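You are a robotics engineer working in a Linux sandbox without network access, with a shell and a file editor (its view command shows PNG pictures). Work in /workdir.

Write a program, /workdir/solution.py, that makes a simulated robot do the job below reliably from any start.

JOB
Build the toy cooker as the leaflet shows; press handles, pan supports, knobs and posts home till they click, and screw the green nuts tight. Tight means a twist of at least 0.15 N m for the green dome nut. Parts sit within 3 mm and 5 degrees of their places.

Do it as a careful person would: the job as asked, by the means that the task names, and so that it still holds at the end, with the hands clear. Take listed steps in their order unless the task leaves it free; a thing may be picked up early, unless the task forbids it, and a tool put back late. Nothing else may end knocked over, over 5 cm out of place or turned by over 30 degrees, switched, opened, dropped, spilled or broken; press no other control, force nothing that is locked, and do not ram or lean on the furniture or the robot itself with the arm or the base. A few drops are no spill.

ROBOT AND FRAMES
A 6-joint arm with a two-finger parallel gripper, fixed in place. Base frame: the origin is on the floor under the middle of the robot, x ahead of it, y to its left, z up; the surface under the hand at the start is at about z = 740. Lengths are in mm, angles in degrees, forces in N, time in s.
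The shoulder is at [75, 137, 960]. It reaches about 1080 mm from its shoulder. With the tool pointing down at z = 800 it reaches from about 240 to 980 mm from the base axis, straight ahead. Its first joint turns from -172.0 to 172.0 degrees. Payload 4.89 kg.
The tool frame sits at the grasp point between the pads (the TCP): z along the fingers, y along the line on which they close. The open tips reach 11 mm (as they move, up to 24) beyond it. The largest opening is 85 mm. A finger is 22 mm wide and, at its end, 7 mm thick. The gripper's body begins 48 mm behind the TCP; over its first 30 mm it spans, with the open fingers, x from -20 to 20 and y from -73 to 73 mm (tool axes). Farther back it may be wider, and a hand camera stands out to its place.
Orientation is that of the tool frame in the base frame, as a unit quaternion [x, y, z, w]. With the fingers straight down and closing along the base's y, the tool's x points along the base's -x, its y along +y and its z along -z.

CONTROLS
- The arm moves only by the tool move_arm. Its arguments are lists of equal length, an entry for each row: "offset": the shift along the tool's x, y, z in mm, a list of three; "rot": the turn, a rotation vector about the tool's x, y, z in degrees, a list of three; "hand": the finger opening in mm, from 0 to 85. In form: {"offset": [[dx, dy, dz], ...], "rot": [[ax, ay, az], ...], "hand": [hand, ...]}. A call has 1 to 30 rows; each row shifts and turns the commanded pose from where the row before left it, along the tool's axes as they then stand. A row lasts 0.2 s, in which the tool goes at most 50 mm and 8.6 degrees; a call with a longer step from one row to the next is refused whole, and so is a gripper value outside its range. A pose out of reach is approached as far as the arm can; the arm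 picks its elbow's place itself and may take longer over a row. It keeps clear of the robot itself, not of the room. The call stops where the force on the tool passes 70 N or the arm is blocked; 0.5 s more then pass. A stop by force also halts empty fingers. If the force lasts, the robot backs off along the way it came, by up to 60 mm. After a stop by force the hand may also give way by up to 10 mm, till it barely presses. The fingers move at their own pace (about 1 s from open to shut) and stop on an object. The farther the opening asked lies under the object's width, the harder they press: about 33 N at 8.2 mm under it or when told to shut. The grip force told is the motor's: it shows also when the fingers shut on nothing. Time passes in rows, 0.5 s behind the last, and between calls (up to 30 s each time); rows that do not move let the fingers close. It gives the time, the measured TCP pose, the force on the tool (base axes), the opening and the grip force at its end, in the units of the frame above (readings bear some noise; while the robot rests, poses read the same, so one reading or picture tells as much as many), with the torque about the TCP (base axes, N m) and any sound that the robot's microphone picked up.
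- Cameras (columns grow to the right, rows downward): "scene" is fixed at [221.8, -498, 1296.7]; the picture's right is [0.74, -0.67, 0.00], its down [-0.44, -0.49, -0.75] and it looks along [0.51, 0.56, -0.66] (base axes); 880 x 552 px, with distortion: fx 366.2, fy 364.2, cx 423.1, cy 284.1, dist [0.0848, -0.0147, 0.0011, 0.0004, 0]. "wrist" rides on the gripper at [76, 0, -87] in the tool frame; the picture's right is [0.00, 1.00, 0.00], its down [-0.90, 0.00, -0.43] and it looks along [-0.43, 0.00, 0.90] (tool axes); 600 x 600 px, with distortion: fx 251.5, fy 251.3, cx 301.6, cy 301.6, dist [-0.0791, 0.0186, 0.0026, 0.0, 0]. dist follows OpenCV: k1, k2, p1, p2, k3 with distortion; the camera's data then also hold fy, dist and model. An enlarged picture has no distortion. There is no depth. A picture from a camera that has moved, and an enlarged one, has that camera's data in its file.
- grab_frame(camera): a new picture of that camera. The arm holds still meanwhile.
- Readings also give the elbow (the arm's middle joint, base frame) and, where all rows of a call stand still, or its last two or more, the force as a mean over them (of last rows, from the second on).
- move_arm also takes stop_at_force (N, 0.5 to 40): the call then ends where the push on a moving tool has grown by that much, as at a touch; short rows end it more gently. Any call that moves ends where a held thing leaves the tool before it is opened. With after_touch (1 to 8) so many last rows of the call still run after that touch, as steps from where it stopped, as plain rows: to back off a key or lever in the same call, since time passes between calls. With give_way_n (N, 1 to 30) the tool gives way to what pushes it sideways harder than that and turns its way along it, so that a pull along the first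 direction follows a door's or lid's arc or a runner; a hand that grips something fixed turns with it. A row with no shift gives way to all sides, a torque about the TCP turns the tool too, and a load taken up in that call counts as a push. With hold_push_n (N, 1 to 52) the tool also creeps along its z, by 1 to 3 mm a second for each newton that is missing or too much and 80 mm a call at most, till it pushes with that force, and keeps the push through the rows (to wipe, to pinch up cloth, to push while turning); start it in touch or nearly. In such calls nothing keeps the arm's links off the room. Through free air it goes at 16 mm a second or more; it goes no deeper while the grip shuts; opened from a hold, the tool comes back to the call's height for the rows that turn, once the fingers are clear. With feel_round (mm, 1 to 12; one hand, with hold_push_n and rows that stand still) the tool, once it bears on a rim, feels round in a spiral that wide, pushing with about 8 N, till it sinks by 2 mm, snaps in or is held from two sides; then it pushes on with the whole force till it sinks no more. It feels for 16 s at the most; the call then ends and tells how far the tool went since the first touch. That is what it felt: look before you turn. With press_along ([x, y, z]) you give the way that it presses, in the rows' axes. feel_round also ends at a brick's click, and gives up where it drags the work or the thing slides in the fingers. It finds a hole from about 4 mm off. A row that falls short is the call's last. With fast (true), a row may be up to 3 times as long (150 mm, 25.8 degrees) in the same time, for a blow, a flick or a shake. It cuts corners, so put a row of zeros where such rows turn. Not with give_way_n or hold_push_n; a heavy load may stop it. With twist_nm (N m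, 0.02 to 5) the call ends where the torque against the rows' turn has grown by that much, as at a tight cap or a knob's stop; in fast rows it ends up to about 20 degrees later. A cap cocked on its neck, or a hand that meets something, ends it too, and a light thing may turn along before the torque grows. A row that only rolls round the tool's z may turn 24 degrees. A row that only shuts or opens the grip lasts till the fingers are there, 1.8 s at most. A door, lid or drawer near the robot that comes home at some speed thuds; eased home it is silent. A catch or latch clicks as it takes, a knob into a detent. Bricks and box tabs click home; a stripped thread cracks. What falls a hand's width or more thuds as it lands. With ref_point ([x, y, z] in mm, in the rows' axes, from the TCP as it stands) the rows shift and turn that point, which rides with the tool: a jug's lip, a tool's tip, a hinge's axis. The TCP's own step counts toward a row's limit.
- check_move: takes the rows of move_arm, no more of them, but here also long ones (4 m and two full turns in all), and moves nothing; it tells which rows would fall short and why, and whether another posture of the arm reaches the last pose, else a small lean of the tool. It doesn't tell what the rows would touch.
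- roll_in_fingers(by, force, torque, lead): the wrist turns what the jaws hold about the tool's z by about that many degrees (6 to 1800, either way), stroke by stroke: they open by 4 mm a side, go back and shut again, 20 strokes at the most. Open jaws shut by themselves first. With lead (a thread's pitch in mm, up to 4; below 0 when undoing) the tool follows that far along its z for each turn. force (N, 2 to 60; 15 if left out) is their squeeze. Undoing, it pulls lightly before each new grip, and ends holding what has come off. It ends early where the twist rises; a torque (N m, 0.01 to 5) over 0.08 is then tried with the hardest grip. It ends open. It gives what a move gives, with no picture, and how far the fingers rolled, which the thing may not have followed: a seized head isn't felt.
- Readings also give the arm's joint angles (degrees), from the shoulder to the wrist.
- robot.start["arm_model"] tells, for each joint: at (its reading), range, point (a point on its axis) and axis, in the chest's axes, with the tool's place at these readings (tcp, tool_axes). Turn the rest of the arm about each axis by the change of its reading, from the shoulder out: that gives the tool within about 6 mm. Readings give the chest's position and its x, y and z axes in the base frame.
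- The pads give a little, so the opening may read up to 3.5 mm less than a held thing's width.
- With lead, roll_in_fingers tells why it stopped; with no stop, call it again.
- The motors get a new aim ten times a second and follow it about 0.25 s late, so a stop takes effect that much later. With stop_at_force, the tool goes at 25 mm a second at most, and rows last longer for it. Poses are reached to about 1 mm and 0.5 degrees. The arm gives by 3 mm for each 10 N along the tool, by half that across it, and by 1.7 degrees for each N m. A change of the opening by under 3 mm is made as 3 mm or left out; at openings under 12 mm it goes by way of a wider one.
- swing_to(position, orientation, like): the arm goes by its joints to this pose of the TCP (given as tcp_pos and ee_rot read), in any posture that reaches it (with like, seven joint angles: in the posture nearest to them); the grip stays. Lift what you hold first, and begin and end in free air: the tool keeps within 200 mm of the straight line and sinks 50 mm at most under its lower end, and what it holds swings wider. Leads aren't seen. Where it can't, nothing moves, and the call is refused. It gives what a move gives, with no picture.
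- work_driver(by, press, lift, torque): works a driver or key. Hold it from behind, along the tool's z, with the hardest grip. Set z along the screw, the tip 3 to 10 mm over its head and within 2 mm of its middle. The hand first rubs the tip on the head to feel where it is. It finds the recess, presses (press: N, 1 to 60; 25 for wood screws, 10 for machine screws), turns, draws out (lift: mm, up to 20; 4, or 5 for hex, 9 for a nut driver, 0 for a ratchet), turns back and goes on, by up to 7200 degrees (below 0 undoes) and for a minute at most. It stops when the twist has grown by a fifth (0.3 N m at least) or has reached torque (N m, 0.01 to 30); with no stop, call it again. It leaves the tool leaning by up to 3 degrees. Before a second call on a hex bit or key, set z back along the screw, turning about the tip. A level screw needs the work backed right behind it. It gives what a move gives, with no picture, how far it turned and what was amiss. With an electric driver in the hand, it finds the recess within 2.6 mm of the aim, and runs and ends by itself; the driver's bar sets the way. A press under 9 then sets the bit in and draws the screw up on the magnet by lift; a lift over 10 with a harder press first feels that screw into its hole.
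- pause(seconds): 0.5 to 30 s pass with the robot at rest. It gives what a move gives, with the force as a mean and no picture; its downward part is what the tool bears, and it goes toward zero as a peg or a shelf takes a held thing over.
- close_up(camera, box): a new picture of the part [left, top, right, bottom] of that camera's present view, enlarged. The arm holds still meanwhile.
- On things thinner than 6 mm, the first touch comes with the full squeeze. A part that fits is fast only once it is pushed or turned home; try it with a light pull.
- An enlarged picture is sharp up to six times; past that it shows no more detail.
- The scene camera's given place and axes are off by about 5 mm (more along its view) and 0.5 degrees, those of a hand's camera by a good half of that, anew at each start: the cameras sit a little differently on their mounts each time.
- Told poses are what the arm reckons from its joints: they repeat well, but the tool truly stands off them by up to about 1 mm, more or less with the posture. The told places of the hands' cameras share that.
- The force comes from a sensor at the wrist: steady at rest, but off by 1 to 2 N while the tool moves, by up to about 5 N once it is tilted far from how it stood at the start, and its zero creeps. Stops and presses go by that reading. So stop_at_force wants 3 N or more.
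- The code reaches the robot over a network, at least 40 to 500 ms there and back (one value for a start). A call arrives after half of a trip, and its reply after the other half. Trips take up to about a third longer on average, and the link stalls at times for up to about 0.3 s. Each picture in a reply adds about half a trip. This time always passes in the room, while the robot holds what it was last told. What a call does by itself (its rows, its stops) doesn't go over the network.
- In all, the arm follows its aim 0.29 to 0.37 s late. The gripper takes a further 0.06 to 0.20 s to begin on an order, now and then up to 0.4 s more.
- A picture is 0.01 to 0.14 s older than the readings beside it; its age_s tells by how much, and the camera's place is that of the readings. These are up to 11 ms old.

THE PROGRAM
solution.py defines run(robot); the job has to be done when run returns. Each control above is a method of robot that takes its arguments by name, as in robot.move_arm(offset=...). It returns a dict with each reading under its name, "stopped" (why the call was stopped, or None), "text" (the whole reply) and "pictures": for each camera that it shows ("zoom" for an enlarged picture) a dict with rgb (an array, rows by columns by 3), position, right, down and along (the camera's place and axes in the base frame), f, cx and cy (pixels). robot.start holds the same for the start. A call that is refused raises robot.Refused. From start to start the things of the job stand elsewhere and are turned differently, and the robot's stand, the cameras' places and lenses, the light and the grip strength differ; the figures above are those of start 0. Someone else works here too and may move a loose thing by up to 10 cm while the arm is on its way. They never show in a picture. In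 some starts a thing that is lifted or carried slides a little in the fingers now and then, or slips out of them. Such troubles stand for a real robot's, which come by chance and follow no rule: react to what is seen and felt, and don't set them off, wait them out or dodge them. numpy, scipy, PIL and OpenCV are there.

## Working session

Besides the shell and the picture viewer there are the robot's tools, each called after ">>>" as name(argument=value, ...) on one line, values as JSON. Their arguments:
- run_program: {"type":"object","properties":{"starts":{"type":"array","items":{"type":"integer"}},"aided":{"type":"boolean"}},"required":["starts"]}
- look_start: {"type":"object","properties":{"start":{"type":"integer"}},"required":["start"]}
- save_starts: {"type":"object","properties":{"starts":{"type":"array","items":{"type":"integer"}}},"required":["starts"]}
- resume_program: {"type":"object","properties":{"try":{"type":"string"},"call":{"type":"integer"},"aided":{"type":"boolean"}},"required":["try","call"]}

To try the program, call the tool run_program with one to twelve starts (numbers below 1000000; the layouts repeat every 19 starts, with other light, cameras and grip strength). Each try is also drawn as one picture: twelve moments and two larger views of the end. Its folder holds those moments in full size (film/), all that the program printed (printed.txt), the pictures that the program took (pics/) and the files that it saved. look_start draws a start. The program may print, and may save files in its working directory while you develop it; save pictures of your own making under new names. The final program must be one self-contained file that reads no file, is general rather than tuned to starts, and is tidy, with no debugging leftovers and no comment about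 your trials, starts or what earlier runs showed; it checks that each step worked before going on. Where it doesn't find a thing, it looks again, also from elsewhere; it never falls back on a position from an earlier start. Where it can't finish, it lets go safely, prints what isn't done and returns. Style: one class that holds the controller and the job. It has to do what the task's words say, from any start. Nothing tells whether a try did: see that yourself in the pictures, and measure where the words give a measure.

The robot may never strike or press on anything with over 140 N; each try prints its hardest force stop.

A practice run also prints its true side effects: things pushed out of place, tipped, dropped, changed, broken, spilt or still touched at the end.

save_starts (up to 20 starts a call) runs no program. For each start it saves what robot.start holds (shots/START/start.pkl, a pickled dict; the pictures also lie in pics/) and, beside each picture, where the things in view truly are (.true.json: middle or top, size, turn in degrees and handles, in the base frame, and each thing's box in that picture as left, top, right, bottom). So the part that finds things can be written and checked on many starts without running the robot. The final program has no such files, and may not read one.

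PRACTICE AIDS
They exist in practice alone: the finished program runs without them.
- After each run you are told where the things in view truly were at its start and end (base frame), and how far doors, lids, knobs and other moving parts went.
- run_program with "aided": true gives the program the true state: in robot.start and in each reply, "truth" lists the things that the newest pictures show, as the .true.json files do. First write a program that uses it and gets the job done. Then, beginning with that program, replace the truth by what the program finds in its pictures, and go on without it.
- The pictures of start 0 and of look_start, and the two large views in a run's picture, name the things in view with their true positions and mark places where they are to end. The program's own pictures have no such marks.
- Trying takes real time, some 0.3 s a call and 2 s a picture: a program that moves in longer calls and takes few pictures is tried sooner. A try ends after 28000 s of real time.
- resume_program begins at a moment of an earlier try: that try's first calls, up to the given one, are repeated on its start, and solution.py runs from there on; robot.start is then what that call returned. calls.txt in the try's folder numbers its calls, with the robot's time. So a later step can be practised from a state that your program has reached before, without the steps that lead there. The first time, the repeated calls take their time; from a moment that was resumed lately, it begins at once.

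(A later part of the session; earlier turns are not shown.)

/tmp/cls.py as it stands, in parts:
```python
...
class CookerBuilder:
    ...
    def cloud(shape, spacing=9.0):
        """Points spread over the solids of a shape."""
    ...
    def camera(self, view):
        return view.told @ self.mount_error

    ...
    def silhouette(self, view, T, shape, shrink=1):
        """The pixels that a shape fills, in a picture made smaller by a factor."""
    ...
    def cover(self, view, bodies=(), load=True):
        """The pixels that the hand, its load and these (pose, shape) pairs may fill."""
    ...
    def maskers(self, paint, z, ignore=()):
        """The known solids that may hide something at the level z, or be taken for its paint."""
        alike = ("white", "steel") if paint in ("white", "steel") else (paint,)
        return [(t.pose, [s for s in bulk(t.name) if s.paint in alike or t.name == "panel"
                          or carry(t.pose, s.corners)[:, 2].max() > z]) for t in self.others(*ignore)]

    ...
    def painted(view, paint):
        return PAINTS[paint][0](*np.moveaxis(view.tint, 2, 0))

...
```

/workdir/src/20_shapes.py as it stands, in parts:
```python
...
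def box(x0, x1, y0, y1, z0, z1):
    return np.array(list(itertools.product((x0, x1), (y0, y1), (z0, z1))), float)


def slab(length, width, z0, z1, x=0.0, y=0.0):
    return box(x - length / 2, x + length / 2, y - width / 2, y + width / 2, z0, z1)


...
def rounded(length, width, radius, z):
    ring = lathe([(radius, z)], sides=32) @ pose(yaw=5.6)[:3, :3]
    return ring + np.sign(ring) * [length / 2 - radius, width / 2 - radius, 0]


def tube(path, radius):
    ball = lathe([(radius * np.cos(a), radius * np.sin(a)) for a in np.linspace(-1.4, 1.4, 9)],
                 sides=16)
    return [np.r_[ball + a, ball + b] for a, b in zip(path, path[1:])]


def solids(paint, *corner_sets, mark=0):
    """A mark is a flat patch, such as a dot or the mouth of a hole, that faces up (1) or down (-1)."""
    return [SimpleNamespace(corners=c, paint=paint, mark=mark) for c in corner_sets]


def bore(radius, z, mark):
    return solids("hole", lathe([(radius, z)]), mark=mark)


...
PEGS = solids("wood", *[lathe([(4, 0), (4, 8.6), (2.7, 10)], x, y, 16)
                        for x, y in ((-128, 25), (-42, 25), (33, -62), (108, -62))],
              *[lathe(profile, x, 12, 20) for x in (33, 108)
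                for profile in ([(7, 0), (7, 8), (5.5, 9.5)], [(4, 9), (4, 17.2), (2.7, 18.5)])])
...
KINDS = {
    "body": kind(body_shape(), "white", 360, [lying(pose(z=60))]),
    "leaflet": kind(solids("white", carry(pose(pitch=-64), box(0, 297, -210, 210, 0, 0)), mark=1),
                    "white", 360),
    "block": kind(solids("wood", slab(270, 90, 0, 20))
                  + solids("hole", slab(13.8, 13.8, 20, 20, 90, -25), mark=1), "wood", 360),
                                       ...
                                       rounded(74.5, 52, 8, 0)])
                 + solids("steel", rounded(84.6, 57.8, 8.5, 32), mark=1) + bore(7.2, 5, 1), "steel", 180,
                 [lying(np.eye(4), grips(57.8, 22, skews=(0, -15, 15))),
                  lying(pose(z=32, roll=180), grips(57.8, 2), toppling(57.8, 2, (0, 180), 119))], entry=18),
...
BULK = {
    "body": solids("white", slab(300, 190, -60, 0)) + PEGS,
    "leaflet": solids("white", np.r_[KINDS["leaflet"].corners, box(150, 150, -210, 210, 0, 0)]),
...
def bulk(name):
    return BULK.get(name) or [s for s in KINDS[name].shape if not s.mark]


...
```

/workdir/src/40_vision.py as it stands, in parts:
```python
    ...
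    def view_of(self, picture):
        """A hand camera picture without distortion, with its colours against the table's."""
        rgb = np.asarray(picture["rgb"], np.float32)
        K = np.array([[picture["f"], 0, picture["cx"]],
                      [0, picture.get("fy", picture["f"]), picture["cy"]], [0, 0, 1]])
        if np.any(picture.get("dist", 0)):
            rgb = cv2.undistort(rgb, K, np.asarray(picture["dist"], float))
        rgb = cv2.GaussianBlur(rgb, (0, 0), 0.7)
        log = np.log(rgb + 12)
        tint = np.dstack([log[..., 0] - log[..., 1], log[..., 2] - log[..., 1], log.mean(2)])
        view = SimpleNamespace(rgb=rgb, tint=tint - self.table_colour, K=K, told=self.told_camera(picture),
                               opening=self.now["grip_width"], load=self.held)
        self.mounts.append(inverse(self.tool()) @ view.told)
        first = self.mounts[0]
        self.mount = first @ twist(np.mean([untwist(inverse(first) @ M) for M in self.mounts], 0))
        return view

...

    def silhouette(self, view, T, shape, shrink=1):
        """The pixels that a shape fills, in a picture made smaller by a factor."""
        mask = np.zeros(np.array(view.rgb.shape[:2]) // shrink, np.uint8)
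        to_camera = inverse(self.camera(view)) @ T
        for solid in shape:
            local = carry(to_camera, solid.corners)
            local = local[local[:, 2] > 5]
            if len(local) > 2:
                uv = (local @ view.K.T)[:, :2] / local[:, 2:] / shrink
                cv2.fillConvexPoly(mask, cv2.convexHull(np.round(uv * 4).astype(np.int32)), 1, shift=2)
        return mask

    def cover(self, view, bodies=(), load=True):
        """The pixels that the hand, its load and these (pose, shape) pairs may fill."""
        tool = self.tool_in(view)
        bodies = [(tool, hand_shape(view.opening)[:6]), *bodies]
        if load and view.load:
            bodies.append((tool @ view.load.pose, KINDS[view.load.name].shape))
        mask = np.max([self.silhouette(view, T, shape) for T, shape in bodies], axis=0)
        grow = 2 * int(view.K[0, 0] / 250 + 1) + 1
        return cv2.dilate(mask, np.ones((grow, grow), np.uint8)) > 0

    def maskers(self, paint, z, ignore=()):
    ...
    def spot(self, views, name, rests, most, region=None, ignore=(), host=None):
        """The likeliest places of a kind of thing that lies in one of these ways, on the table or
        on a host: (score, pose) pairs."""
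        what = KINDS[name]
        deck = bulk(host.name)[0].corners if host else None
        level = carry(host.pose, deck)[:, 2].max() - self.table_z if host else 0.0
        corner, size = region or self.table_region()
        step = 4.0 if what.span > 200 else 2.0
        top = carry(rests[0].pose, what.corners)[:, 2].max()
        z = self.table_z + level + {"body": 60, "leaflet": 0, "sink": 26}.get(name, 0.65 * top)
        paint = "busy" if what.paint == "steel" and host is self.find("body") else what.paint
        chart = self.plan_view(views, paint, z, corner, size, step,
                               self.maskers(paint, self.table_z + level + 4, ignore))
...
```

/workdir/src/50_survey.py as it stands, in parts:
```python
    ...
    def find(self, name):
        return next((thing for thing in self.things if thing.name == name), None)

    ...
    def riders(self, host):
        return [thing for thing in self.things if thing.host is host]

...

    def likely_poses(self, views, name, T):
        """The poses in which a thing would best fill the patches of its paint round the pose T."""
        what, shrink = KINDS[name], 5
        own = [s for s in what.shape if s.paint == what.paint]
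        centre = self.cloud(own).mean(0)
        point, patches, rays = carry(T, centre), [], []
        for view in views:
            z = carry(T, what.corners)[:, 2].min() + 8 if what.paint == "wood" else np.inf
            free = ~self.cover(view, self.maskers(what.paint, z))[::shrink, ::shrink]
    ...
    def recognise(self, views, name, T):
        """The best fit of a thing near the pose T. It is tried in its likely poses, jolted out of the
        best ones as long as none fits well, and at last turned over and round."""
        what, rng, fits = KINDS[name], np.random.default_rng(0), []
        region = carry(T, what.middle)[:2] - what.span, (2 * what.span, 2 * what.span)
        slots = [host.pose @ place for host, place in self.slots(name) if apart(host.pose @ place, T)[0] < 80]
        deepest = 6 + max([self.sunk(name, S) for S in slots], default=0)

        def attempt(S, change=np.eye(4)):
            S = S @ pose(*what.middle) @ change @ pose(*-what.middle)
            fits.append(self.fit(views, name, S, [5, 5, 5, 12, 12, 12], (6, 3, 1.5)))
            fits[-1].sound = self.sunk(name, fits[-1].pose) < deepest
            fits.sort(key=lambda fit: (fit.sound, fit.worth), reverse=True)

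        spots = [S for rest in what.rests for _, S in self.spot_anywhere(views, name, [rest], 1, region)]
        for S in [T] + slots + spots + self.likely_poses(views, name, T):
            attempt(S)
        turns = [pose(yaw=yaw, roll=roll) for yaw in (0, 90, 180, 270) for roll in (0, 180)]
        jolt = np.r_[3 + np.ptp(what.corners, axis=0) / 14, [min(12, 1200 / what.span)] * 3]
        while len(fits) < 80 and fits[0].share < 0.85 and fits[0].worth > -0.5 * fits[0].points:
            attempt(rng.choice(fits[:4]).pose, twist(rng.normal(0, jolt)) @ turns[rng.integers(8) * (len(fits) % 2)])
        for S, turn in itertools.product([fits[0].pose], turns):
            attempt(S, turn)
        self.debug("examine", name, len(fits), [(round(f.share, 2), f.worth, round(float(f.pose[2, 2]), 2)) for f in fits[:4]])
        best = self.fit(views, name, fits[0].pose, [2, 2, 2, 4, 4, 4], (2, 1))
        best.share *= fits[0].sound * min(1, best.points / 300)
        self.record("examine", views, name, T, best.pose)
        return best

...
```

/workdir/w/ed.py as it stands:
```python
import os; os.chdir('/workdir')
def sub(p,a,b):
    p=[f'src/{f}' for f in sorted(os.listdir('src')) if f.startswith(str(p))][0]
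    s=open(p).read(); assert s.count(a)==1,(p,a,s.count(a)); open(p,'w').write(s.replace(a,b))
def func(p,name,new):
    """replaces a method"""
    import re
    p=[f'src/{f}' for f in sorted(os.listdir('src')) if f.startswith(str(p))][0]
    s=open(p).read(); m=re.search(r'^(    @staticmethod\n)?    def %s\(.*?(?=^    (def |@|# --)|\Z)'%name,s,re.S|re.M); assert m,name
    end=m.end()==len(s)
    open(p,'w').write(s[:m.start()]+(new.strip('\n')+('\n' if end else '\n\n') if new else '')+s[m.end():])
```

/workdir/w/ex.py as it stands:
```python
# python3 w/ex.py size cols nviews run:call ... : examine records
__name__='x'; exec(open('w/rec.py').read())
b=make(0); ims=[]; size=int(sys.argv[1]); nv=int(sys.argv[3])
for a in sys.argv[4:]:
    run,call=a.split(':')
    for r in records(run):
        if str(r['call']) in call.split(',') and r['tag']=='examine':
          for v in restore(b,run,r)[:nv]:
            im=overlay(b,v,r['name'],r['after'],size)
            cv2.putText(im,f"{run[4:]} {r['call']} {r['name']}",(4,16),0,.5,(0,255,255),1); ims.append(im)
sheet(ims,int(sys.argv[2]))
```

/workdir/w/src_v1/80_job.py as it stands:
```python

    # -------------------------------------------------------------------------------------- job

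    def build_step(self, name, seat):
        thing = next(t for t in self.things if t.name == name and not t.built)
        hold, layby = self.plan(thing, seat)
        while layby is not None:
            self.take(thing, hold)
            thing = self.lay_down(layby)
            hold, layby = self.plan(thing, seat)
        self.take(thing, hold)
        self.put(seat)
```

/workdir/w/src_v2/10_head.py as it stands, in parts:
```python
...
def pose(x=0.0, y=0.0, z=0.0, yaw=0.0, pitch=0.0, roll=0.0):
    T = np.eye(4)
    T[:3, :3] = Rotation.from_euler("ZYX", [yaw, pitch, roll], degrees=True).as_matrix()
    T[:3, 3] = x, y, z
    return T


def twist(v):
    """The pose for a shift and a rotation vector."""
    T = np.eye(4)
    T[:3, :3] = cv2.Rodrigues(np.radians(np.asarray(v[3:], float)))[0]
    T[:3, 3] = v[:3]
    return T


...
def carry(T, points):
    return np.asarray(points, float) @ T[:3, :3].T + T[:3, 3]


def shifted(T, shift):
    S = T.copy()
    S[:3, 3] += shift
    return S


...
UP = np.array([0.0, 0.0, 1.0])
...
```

```bash
cd /workdir; python3 w/ex.py 300 5 2 028_start100:339 028_start93:130 028_start94:924 028_start99:569 028_start95:175 028_start96:811 028_start94:164 028_start94:830 028_start93:625 028_start95:291; for s in 100 96; do grep -E "seek|DROPPED" runs/028_start$s/log.txt | head -4 | cut -c1-250; done
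```

```text
[55 151] DROPPED carry spout [ 645.17 -389.3   886.93]
[70 186] seek spout [(0.55, [668.0, -480.0, 750.0]), (0.5, [700.0, -522.0, 750.0]), (0.41, [780.0, -23.0, 810.0]), (0.4, [645.0, -389.0, 887.0]), (0.4, [622.0, -85.0, 810.0]), (0.38, [802.0, -75.0, 810.0])]
[139 437] seek spout [(0.55, [666.0, -478.0, 750.0]), (0.48, [702.0, -520.0, 750.0]), (0.37, [586.0, -127.0, 810.0]), (0.36, [782.0, -27.0, 810.0]), (0.35, [744.0, -93.0, 810.0]), (0.31, [1024.0, -142.0, 750.0])]
[212 697] seek spout [(0.54, [670.0, -478.0, 750.0]), (0.49, [700.0, -522.0, 750.0]), (0.42, [562.0, -79.0, 810.0]), (0.41, [576.0, -21.0, 810.0]), (0.39, [1020.0, -144.0, 750.0]), (0.38, [614.0, -67.0, 810.0])]
[37 95] DROPPED carry sink [728.64 113.84 854.78]
[52 127] seek sink [(0.8, [728.0, 278.0, 773.0]), (0.56, [649.0, -53.0, 801.0]), (0.4, [729.0, 114.0, 855.0]), (0.31, [767.0, 103.0, 833.0]), (0.22, [639.0, -103.0, 801.0])]
[119 314] seek sink [(0.8, [730.0, 278.0, 773.0]), (0.62, [649.0, -61.0, 801.0]), (0.3, [761.0, 89.0, 801.0]), (0.22, [669.0, -15.0, 801.0])]
[164 450] seek support [(0.63, [926.0, -340.0, 741.0])]
```

View /workdir/w/a.png

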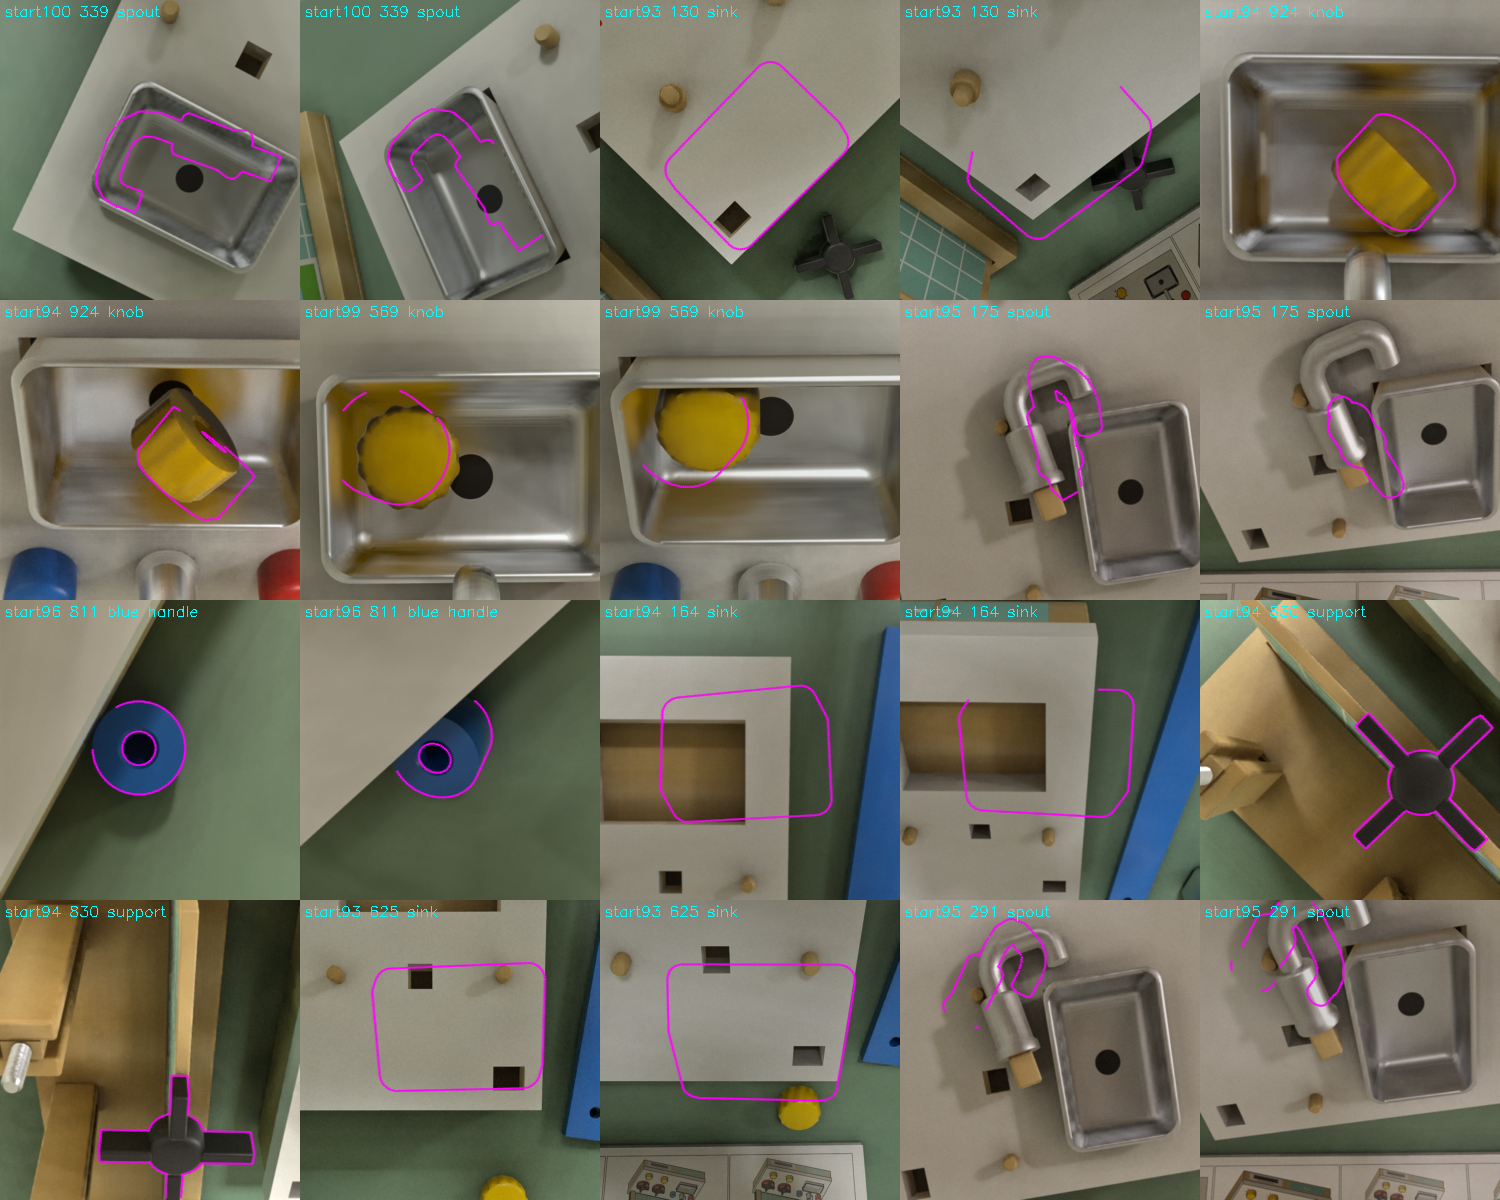

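```bash
cd /workdir; for s in 100 96 93; do grep -E "examine" runs/028_start$s/log.txt | head -3 | cut -c1-150; done; grep seek runs/028_start93/log.txt | head -1 | cut -c1-200; c() { grep -E "examine" runs/028_start$1/log.txt | head -1 | sed -E 's/^\[([0-9]+).*/\1/'; }; python3 w/ex.py 370 4 4 028_start100:$(c 100) 028_start96:$(c 96) 028_start93:$(c 93)
```

```text
[82 228] examine spout 88 [(0.32, -96, 0.59), (0.32, -107, 0.59), (0.42, -120, 0.38), (0.26, -177, 0.6)]
[93 283] examine spout 88 [(0.38, -81, 0.58), (0.36, -94, 0.57), (0.39, -138, 0.6), (0.35, -161, 0.61)]
[105 335] examine spout 9 [(0.07, -189, 0.21), (0.07, -363, -0.35), (0.15, -373, -0.4), (0.14, -471, -0.29)]
[64 168] examine sink 88 [(0.38, 10, -1.0), (0.34, -34, -1.0), (0.36, -109, -1.0), (0.33, -160, -1.0)]
[75 211] examine sink 10 [(0.14, -391, -1.0), (0.14, -391, -1.0), (0.12, -793, -0.99), (0.11, -797, -0.99)]
[83 229] examine sink 9 [(0.08, -875, -0.99), (0.08, -875, -0.99), (0.06, -895, -0.99), (0.06, -899, -0.99)]
[62 151] examine sink 88 [(0.28, -162, -0.95), (0.28, -167, -0.95), (0.28, -168, -0.95), (0.19, -193, -0.98)]
[74 202] examine sink 88 [(0.6, 670, 0.42), (0.6, 657, 0.42), (0.61, 655, 0.42), (0.41, 463, 0.41)]
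[84 242] examine sink 88 [(0.55, 268, 0.41), (0.49, 219, 0.41), (0.45, 191, 0.41), (0.41, 191, 0.41)]
[51 123] seek sink [(0.69, [677.0, -12.0, 800.0]), (0.55, [846.0, 50.0, 772.0]), (0.4, [746.0, 10.0, 842.0]), (0.29, [761.0, 10.0, 800.0]), (0.26, [777.0, -200.0, 832.0])]
```

View /workdir/w/a.png

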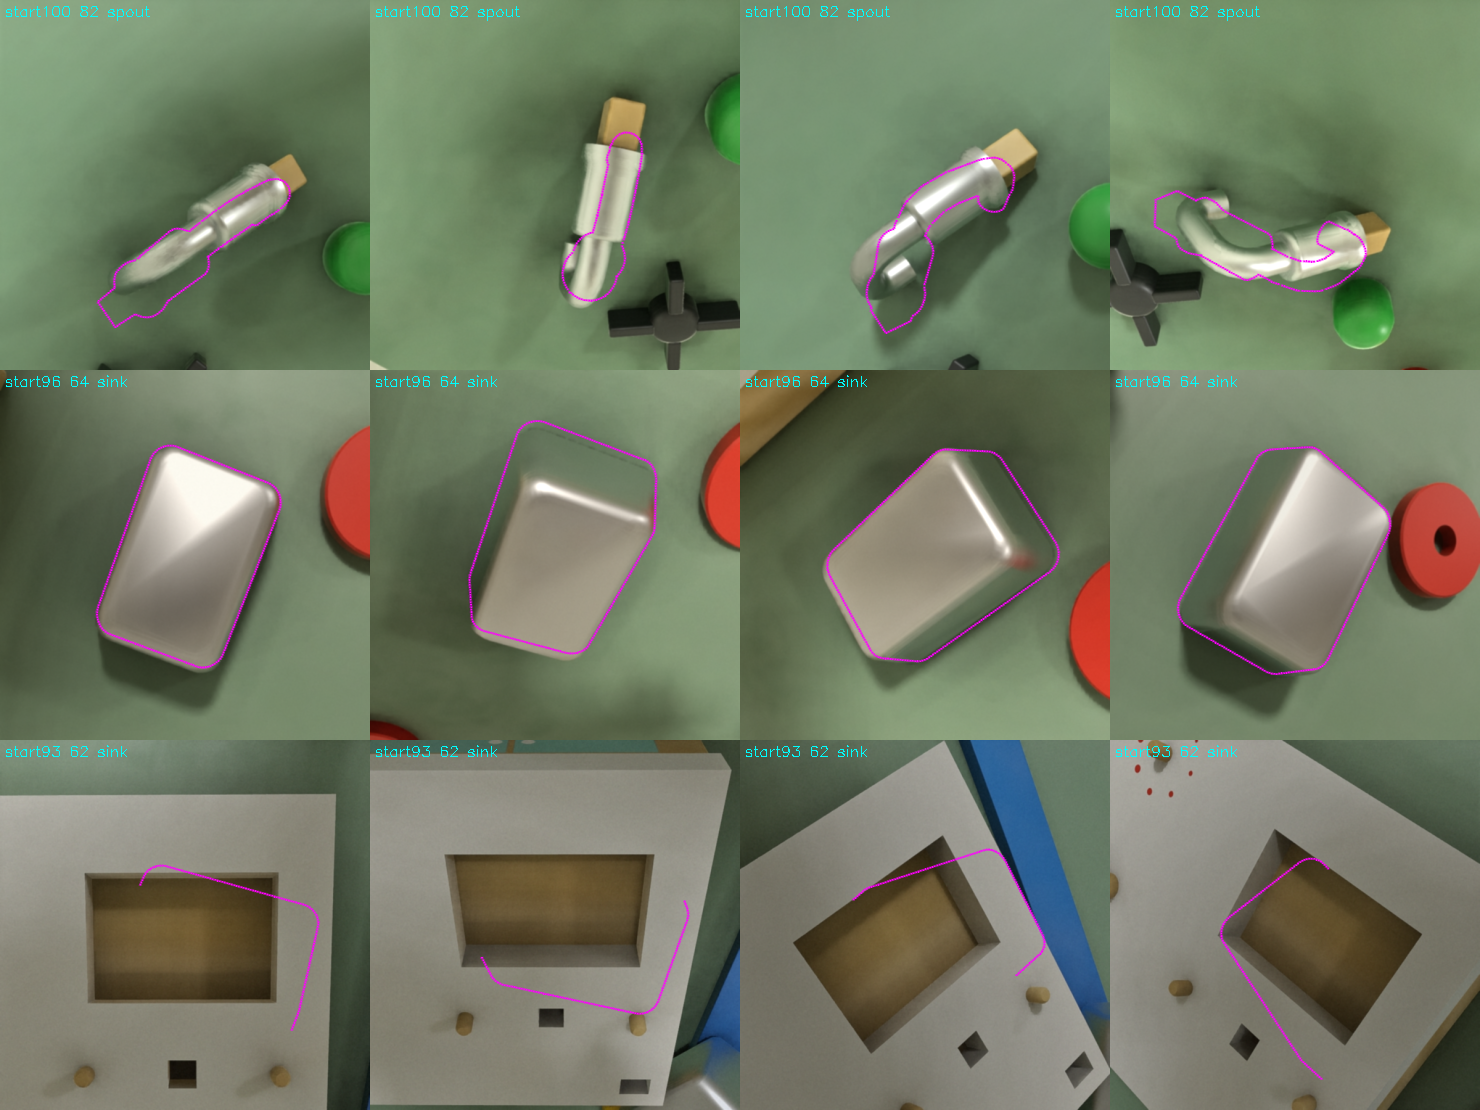

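```bash
cd /workdir; cp src/*.py w/src_v2/ ; python3 - <<'E'
exec(open('/workdir/w/ed.py').read())
sub(20,'''                 + solids("steel", rounded(84.6, 57.8, 8.5, 32), mark=1) + bore(7.2, 5, 1), "steel", 180,''',
'''                 + solids("steel", rounded(84.6, 57.8, 8.5, 32), mark=1) + bore(7.2, 5, 1)
                 + solids("steel", rounded(78, 53, 8, 0.5), mark=-1), "steel", 180,''')
sub(20,'''    "body": solids("white", slab(300, 190, -60, 0)) + PEGS,''','''    "body": solids("white", slab(300, 190, -60, -18), box(-150, 150, -95, -63, -60, 0),
                   box(-150, 150, -7, 95, -60, 0), box(-150, -126.4, -95, 95, -60, 0),
                   box(-43.6, 150, -95, 95, -60, 0)) + PEGS,''')
sub(40,'deck = bulk(host.name)[0].corners if host else None','deck = KINDS[host.name].shape[0].corners if host else None')
sub(40,'''    def silhouette(self, view, T, shape, shrink=1):
        """The pixels that a shape fills, in a picture made smaller by a factor."""''','''    def silhouette(self, view, T, shape, shrink=1, seam=0):
        """The pixels that a shape fills, in a picture made smaller by a factor; or only those of a
        seam so many mm wide along its solids' outlines."""''')
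sub(40,'''                cv2.fillConvexPoly(mask, cv2.convexHull(np.round(uv * 4).astype(np.int32)), 1, shift=2)
''','''                hull = cv2.convexHull(np.round(uv * 4).astype(np.int32))
                if seam:
                    cv2.polylines(mask, [hull], True, 1, int(seam * view.K[0, 0] / max(local[:, 2].mean(), 120)) + 1, shift=2)
                else:
                    cv2.fillConvexPoly(mask, hull, 1, shift=2)
''')
sub(40,'''        return cv2.dilate(mask, np.ones((grow, grow), np.uint8)) > 0
''','''        return (cv2.dilate(mask, np.ones((grow, grow), np.uint8)) > 0) | view.seams

    def mask_seams(self, view):
        """Keeps the edges of the body and of what it bears from being taken for a steel part's."""
        body = self.find("body")
        rims = solids("white", slab(300, 190, 0, 0), slab(82.8, 55.9, -18, -18, -85, -35))
        shapes = [(body.pose, rims)] + [(t.pose, KINDS[t.name].shape) for t in [body, *self.riders(body)]]
        view.seams = np.any([self.silhouette(view, T, shape, seam=4.5) for T, shape in shapes], axis=0)
''')
sub(40,'opening=self.now["grip_width"], load=self.held)','opening=self.now["grip_width"], load=self.held, seams=False)')
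func(50,'likely_poses','''
    def patch(self, view, paint, T, name):
        """The pixels of a paint that no known thing accounts for round a thing at the pose T, and
        the pixels that are free to judge; both at a fifth of the picture's size."""
        what = KINDS[name]
        z = carry(T, what.corners)[:, 2].min() + 8 if paint == "wood" else np.inf
        free = ~self.cover(view, self.maskers(paint, z))
        shown = self.painted(view, paint) & free
        if paint == "steel":
            busy = self.painted(view, "busy") & ~free & ~self.cover(view)
            shown, free = shown | busy, ~self.cover(view)
        shown = ndimage.binary_fill_holes(ndimage.binary_closing(shown[::5, ::5], iterations=2))
        labels, _ = ndimage.label(shown)
        ball = solids(None, *tube([0 * UP] * 2, what.span / 2 + 8))
        sizes = np.bincount(labels[self.silhouette(view, T @ pose(*what.middle), ball, 5) > 0], minlength=2)[1:]
        return np.isin(labels, 1 + np.flatnonzero(sizes > max(0.25 * sizes.max(), 20))), free[::5, ::5]

    def likely_poses(self, views, name, T):
        """The poses in which a thing would best fill the patches of its paints round the pose T."""
        what, patches, rays = KINDS[name], [], []
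        shapes = {paint: [s for s in what.shape if s.paint == paint and not s.mark] for paint in (what.paint, "wood")}
        for view, (paint, shape) in itertools.product(views, shapes.items()):
            patch, free = self.patch(view, paint, T, name)
            if shape and patch.any():
                patches.append((view, shape, patch, free))
            if paint == what.paint and patch.any():
                way = self.camera(view)[:3, :3] @ np.linalg.solve(view.K, np.r_[5 * np.argwhere(patch).mean(0)[::-1], 1])
                rays.append((np.eye(3) - np.outer(way, way) / (way @ way), self.camera(view)[:3, 3]))
        if len(rays) < 2:
            return []
        centre = self.cloud(shapes[what.paint]).mean(0)
        point = np.linalg.solve(sum(P for P, _ in rays) + 1e-3 * np.eye(3),
                                sum(P @ eye for P, eye in rays) + 1e-3 * carry(T, centre))

        def overlap(S):
            fills = [(self.silhouette(view, S, shape, 5) > 0) & free for view, shape, _, free in patches]
            return sum((fill & patch).sum() / (fill | patch).sum() for fill, (_, _, patch, _) in zip(fills, patches))

        def best(poses, most):
            return sorted(poses, key=overlap, reverse=True)[:most]

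        rng = np.random.default_rng(0)
        turns = [twist(np.r_[0, 0, 0, v]) for v in Rotation.random(500, random_state=0).as_rotvec(degrees=True)]
        groups = [best([pose(*point) @ R @ pose(*-centre) for R in group], most) for group, most in
                  [(turns, 5)] + [([pose(yaw=yaw) @ shifted(rest.pose, -rest.pose[:3, 3]) for yaw in range(0, 360, 10)], 1)
                                  for rest in what.rests]]
        poses = sum(groups, [])
        for size in (1, 0.7, 0.5, 0.3):
            poses = [best([S] + [S @ pose(*centre) @ twist(size * rng.normal(0, [4, 4, 4, 12, 12, 12])) @ pose(*-centre)
                                 for _ in range(20)], 1)[0] for S in poses]
        return poses
''')
sub(50,'''        what, rng, fits = KINDS[name], np.random.default_rng(0), []
''','''        what, rng, fits = KINDS[name], np.random.default_rng(0), []
        for view in views if what.paint == "steel" else ():
            self.mask_seams(view)
''')
E
S=300 python3 w/t_ex.py 028_start100:82,339 028_start96:64 028_start93:74,130,625 028_start94:164,924 028_start99:569 028_start95:175,291 027_start81:177,216 025_start79:64 025_start82:63 025_start88:62 025_start83:64 017_start6:56 017_start5:56 025_start81:59
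```

```text
028_start100 82 spout: old 0.26/-223 new 0.68/360/906 moved 58 rest 1 tilt 86 z 12 29s
028_start100 339 spout: old 0.21/-205 new 0.32/-131/397 moved 37 rest 1 tilt 43 z 59 24s
028_start96 64 sink: old 0.38/-20 new 0.41/-221/2051 moved 2 rest 1 tilt 2 z -3 26s
028_start93 74 sink: old 0.55/474 new 0.56/443/2051 moved 1 rest 0 tilt 66 z 30 25s
028_start93 130 sink: old 0.15/-1050 new 0.17/-993/1567 moved 3 rest 1 tilt 1 z 57 4s
028_start93 625 sink: old 0.16/-920 new 0.15/-934/1460 moved 45 rest 1 tilt 76 z 134 6s
028_start94 164 sink: old 0.02/-1494 new 0.01/-754/778 moved 38 rest 1 tilt 7 z 48 4s
028_start94 924 knob: old 0.38/-127 new 0.76/452/728 moved 10 rest 1 tilt 1 z 46 5s
028_start99 569 knob: old 0.48/-9 new 0.88/375/449 moved 12 rest 0 tilt 7 z 45 4s
028_start95 175 spout: old 0.61/148 new 0.82/619/871 moved 16 rest 1 tilt 0 z 59 8s
028_start95 291 spout: old 0.63/177 new 0.75/568/858 moved 40 rest 1 tilt 1 z 59 28s
027_start81 177 sink: old 0.29/-546 new 0.81/1631/2431 moved 31 rest 0 tilt 18 z 70 9s
027_start81 216 sink: old 0.49/160 new 0.75/1122/1682 moved 53 rest 0 tilt 2 z 58 5s
025_start79 64 sink: old 0.54/124 new 0.83/1197/1631 moved 21 rest 0 tilt 27 z 51 5s
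025_start82 63 sink: old 0.69/522 new 0.71/543/1065 moved 0 rest 0 tilt 1 z 40 4s
025_start88 62 sink: old 0.60/382 new 0.61/396/1086 moved 0 rest 0 tilt 3 z 39 16s
025_start83 64 sink: old 0.47/304 new 0.68/1238/2352 moved 43 rest 0 tilt 26 z 10 26s
017_start6 56 sink: old 0.27/-243 new 0.70/725/1573 moved 26 rest 0 tilt 17 z 59 4s
017_start5 56 sink: old 0.46/88 new 0.58/451/2015 moved 4 rest 1 tilt 8 z 1 27s
025_start81 59 sink: old 0.12/-1342 new 0.84/1232/1744 moved 71 rest 0 tilt 18 z 69 5s
```

View /workdir/w/a.png

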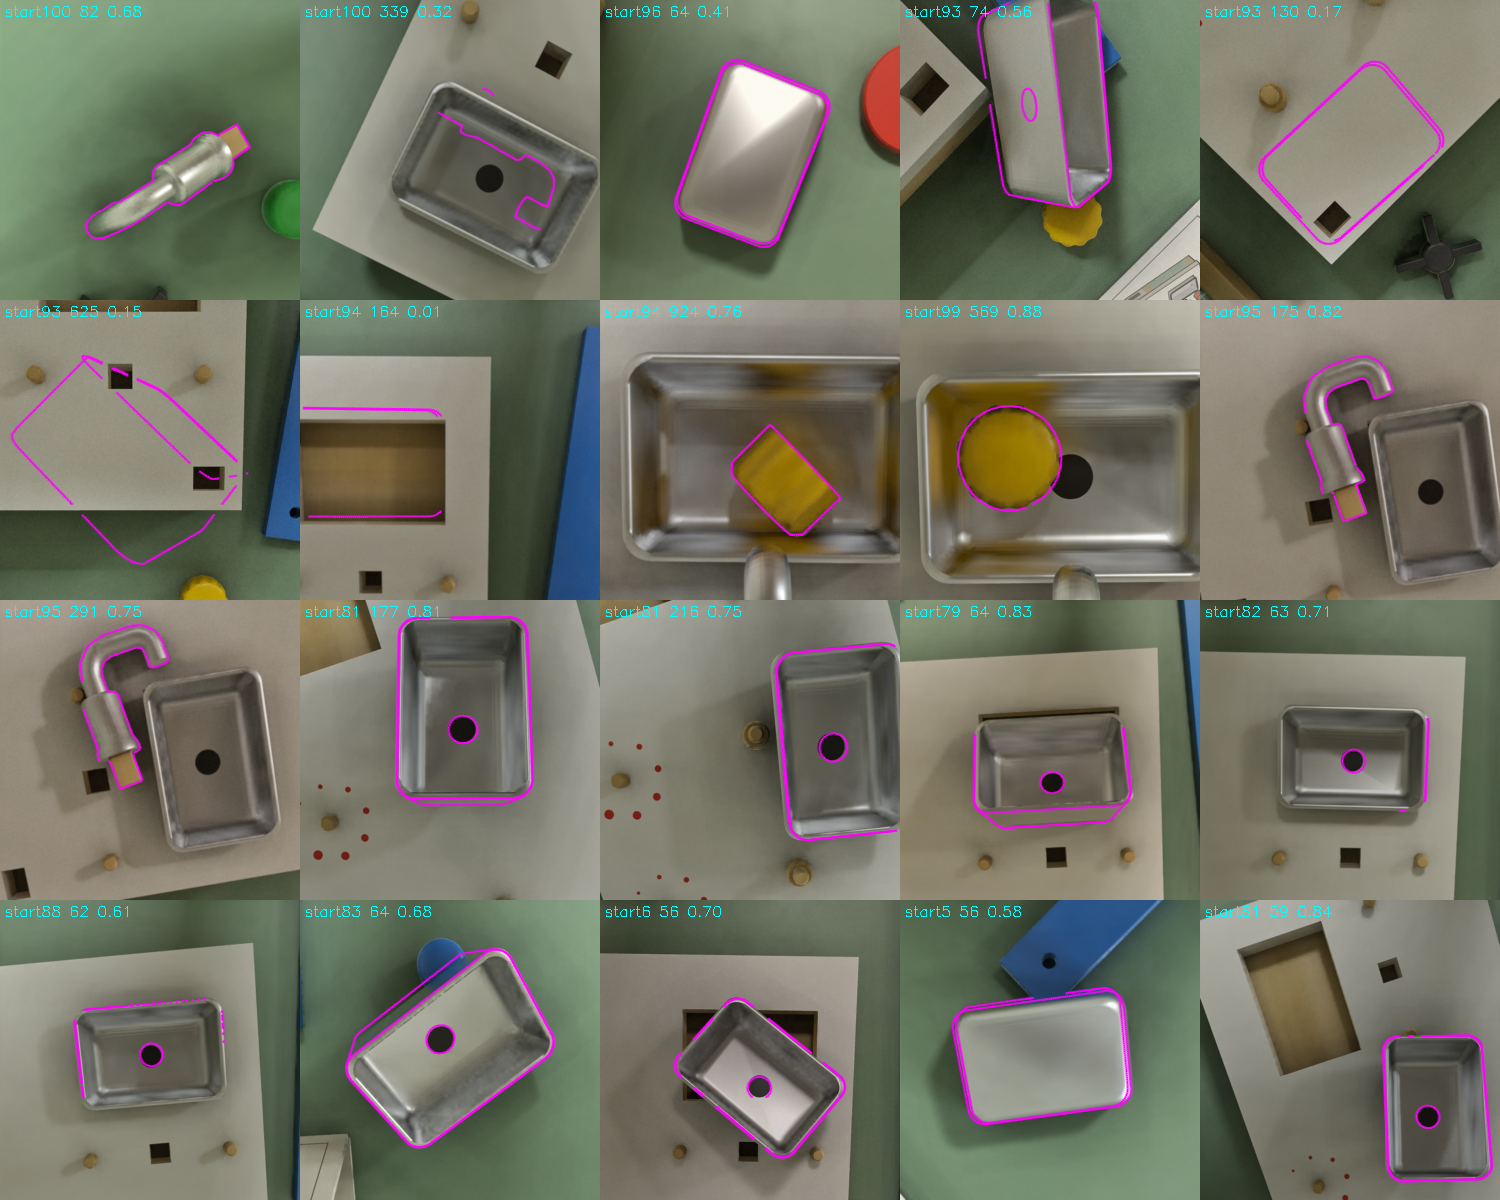

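```bash
cd /workdir && wc -l src/*.py && cat w/build.sh && cat src/dev_run.py src/dev_tail.py
```

```text
    67 src/10_head.py
   280 src/20_shapes.py
   321 src/30_arm.py
   295 src/40_vision.py
   402 src/50_survey.py
   144 src/60_plan.py
   351 src/70_hands.py
    88 src/80_job.py
    40 src/dev_drop.py
    16 src/dev_nut.py
    16 src/dev_probe.py
     4 src/dev_run.py
     6 src/dev_run1.py
    30 src/dev_run2.py
     6 src/dev_soft.py
     5 src/dev_step.py
    27 src/dev_survey.py
    49 src/dev_tail.py
  2147 total
#!/bin/bash
cd /workdir; cat src/[1-8]0_*.py src/dev_tail.py "$@" > solution.py; python3 -m py_compile solution.py && wc -l solution.py
def run(robot):
    b = CookerBuilder(Counted(robot))
    b.build()
    print('end at', b.now['time'], 'cpu', round(time.process_time()))


import pickle, time, base64, zlib
np.set_printoptions(precision=2, suppress=True, linewidth=200)
LOG = open('log.txt', 'w')
def _debug(self, *a):
    print('[%d %.0f]' % (self.robot.n, self.now.get('time', 0)), *a, file=LOG, flush=True)
class Counted:
    def __init__(s, robot, n=0):
        s._r = robot; s.n = n; s.start = robot.start; s.Refused = robot.Refused; s.truth = {}
        s.note(robot.start)
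    def note(s, r):
        for t in r.get('truth', []) or []: s.truth[(t['name'], tuple(t['centre']))] = t
    def __getattr__(s, name):
        f = getattr(s._r, name)
        def g(**k):
            s.n += 1
            r = f(**k); s.note(r)
            print('--', s.n, name, {a: (b if a not in ('offset', 'rot', 'hand') else (len(b) if a != 'hand' else b[-1]) if a != 'offset' else np.sum(b, 0).round(1).tolist()) for a, b in k.items()}, '\n', r['text'], file=TXT, flush=True)
            return r
        return g
TXT = open('replies.txt', 'w')
CookerBuilder.debug = _debug
def _status(self, word, T):
    self.debug(word, "off", untwist(inverse(T) @ self.tool() @ self.held.pose), "F", self.now["wrist_force"], "M", self.now["wrist_torque"],
               "w", self.now["grip_width"], "clicks", self.clicks, (self.now["stopped"] or "")[:30])
CookerBuilder.status = _status
def pack(b):
    def one(t):
        return t and dict(name=t.name, pose=t.pose, rest=[r is t.rest for r in KINDS[t.name].rests].index(True), host=t.host and t.host.name,
                    seat=None if t.seat is None else [s is t.seat for _, s in STEPS].index(True), done=t.done, examined=t.examined)
    d = {k: v for k, v in b.__dict__.items() if k not in ('robot', 'now', 'clouds', 'lens', 'things', 'lost', 'held', 'mounts', 'rng')}
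    d.update(things=[one(t) for t in b.things], lost=one(b.lost), mounts=[b.mount] * 20,
             held=b.held and dict(b.held.__dict__, origin=one(b.held.origin)))
    return d
def unpack(b, d):
    b.blocked = []; b.__dict__.update(d); b.things = []
    def one(t):
        return t and SimpleNamespace(**dict(t, done=t.get('done', t['seat'] is not None), rest=KINDS[t['name']].rests[t['rest']], host=t['host'] and b.find(t['host']), seat=None if t['seat'] is None else STEPS[t['seat']][1]))
    for t in d['things']: b.things.append(one(t))
    b.lost = one(d['lost']); b.held = d['held'] and SimpleNamespace(**dict(d['held'], origin=one(d['held']['origin'])))
def checkpoint(b):
    pickle.dump(pack(b), open('state_%d.pkl' % b.robot.n, 'wb'))
CookerBuilder.checkpoint = checkpoint
REC = open('rec.pkl', 'wb')
def _record(self, tag, views, name, before, after):
    pickle.dump(dict(tag=tag, call=self.robot.n, name=name, before=before, after=after, state=pack(self),
                     views=[dict(told=v.told, K=v.K, opening=v.opening) for v in views]), REC); REC.flush()
CookerBuilder.record = _record
```

```bash
cd /workdir && cat src/80_job.py
```

```text
    # -------------------------------------------------------------------------------------- job

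    def fetch(self, name, seat):
        """Gets a part into the hand, in a grip that serves for its seat."""
        for _ in range(7):
            loose = [t for t in self.things[::-1] if t.name == name and t.seat is None]
            if not loose:
                raise Setback(f"the {name} is not in sight")
            plan = next(filter(None, (self.plan(thing, seat) for thing in loose)), None)
            if plan is None:
                self.drag(loose[0])
                continue
            self.take(plan.thing, plan.hold)
            if self.held and plan.layby is None:
                return
            if self.held:
                self.lay_down(plan.layby)
        raise Setback(f"no way to take the {name} to its seat")

    def do_step(self, name, seat):
        """Gets a part fast in its seat, from wherever things stand."""
        if not self.surveyed:
            self.survey()
        if self.unsure and not self.held:
            self.take_stock()
        thing = next((t for t in self.things if t.seat is seat), None)
        if thing is None:
            if not self.held:
                self.fetch(name, seat)
            thing = self.put(seat)
        if thing.done:
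            return
        if name == "nut":
            self.screw(thing)
        elif KINDS[name].clicks:
            self.press_home(thing)
        elif not (thing.examined or self.sits(thing, all_round=True)):
            self.give_up(thing, "has left its seat")
        thing.done, thing.examined = True, False

    def recover(self, keep):
        """Gets the hand free after a setback. A load is kept, or put back where it was taken."""
        self.aim, self.unsure = self.tool(), True
        if self.held and not keep:
            origin = self.held.origin
            self.lay_down(origin.pose, origin.host, doubt=origin.host is None)
        if not self.held:
            self.set_fingers(max(self.opening, 24))
            self.move(self.raised(self.aim, max(self.aim[2, 3], self.table_z + 200)), step=20)

    def persist(self, name, seat, tries=8):
        """Keeps at a step through setbacks; tells whether it got done."""
        for left in reversed(range(tries)):
            try:
                self.do_step(name, seat)
                return True
            except (Setback, self.robot.Refused) as trouble:
                print(f"Setback at the {name}: {trouble}")
                self.debug("SETBACK", trouble)
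                self.checkpoint()
            with contextlib.suppress(Setback, self.robot.Refused):
                self.recover(keep=left and (left % 2 or name in ("post", "panel")))
        return False

    def withdraw(self):
        """Sets down whatever is still in the hand, and takes the hand clear."""
        with contextlib.suppress(Setback, self.robot.Refused):
            if self.held:
                self.move(shifted(self.aim, (self.table_z - self.aim[2, 3]) * UP), stop_at_force=4)
                thing = self.thing(self.held.name, self.tool() @ self.held.pose)
                self.let_go(thing)
                self.leave(thing)
            self.travel(pose(540, -30, self.table_z + 330) @ DOWN)

    def open_steps(self):
        return [(name, seat) for name, seat in STEPS if not any(t.seat is seat and t.done for t in self.things)]

    def build(self):
        """Does the leaflet's steps in their order, and again any that come undone."""
        for _ in range(2 * len(STEPS)):
            self.debug("=====", len(STEPS) - len(self.open_steps()), *[name for name, _ in self.open_steps()[:1]])
            if not (self.open_steps() and self.persist(*self.open_steps()[0])):
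                break
            self.checkpoint()
        self.withdraw()
        if self.open_steps():
            print("Not done:", ", ".join(name for name, _ in self.open_steps()))
```

```bash
cd /workdir && cp -r src w/src_v3 && w/build.sh src/dev_run.py
```

```text
2001 solution.py
```

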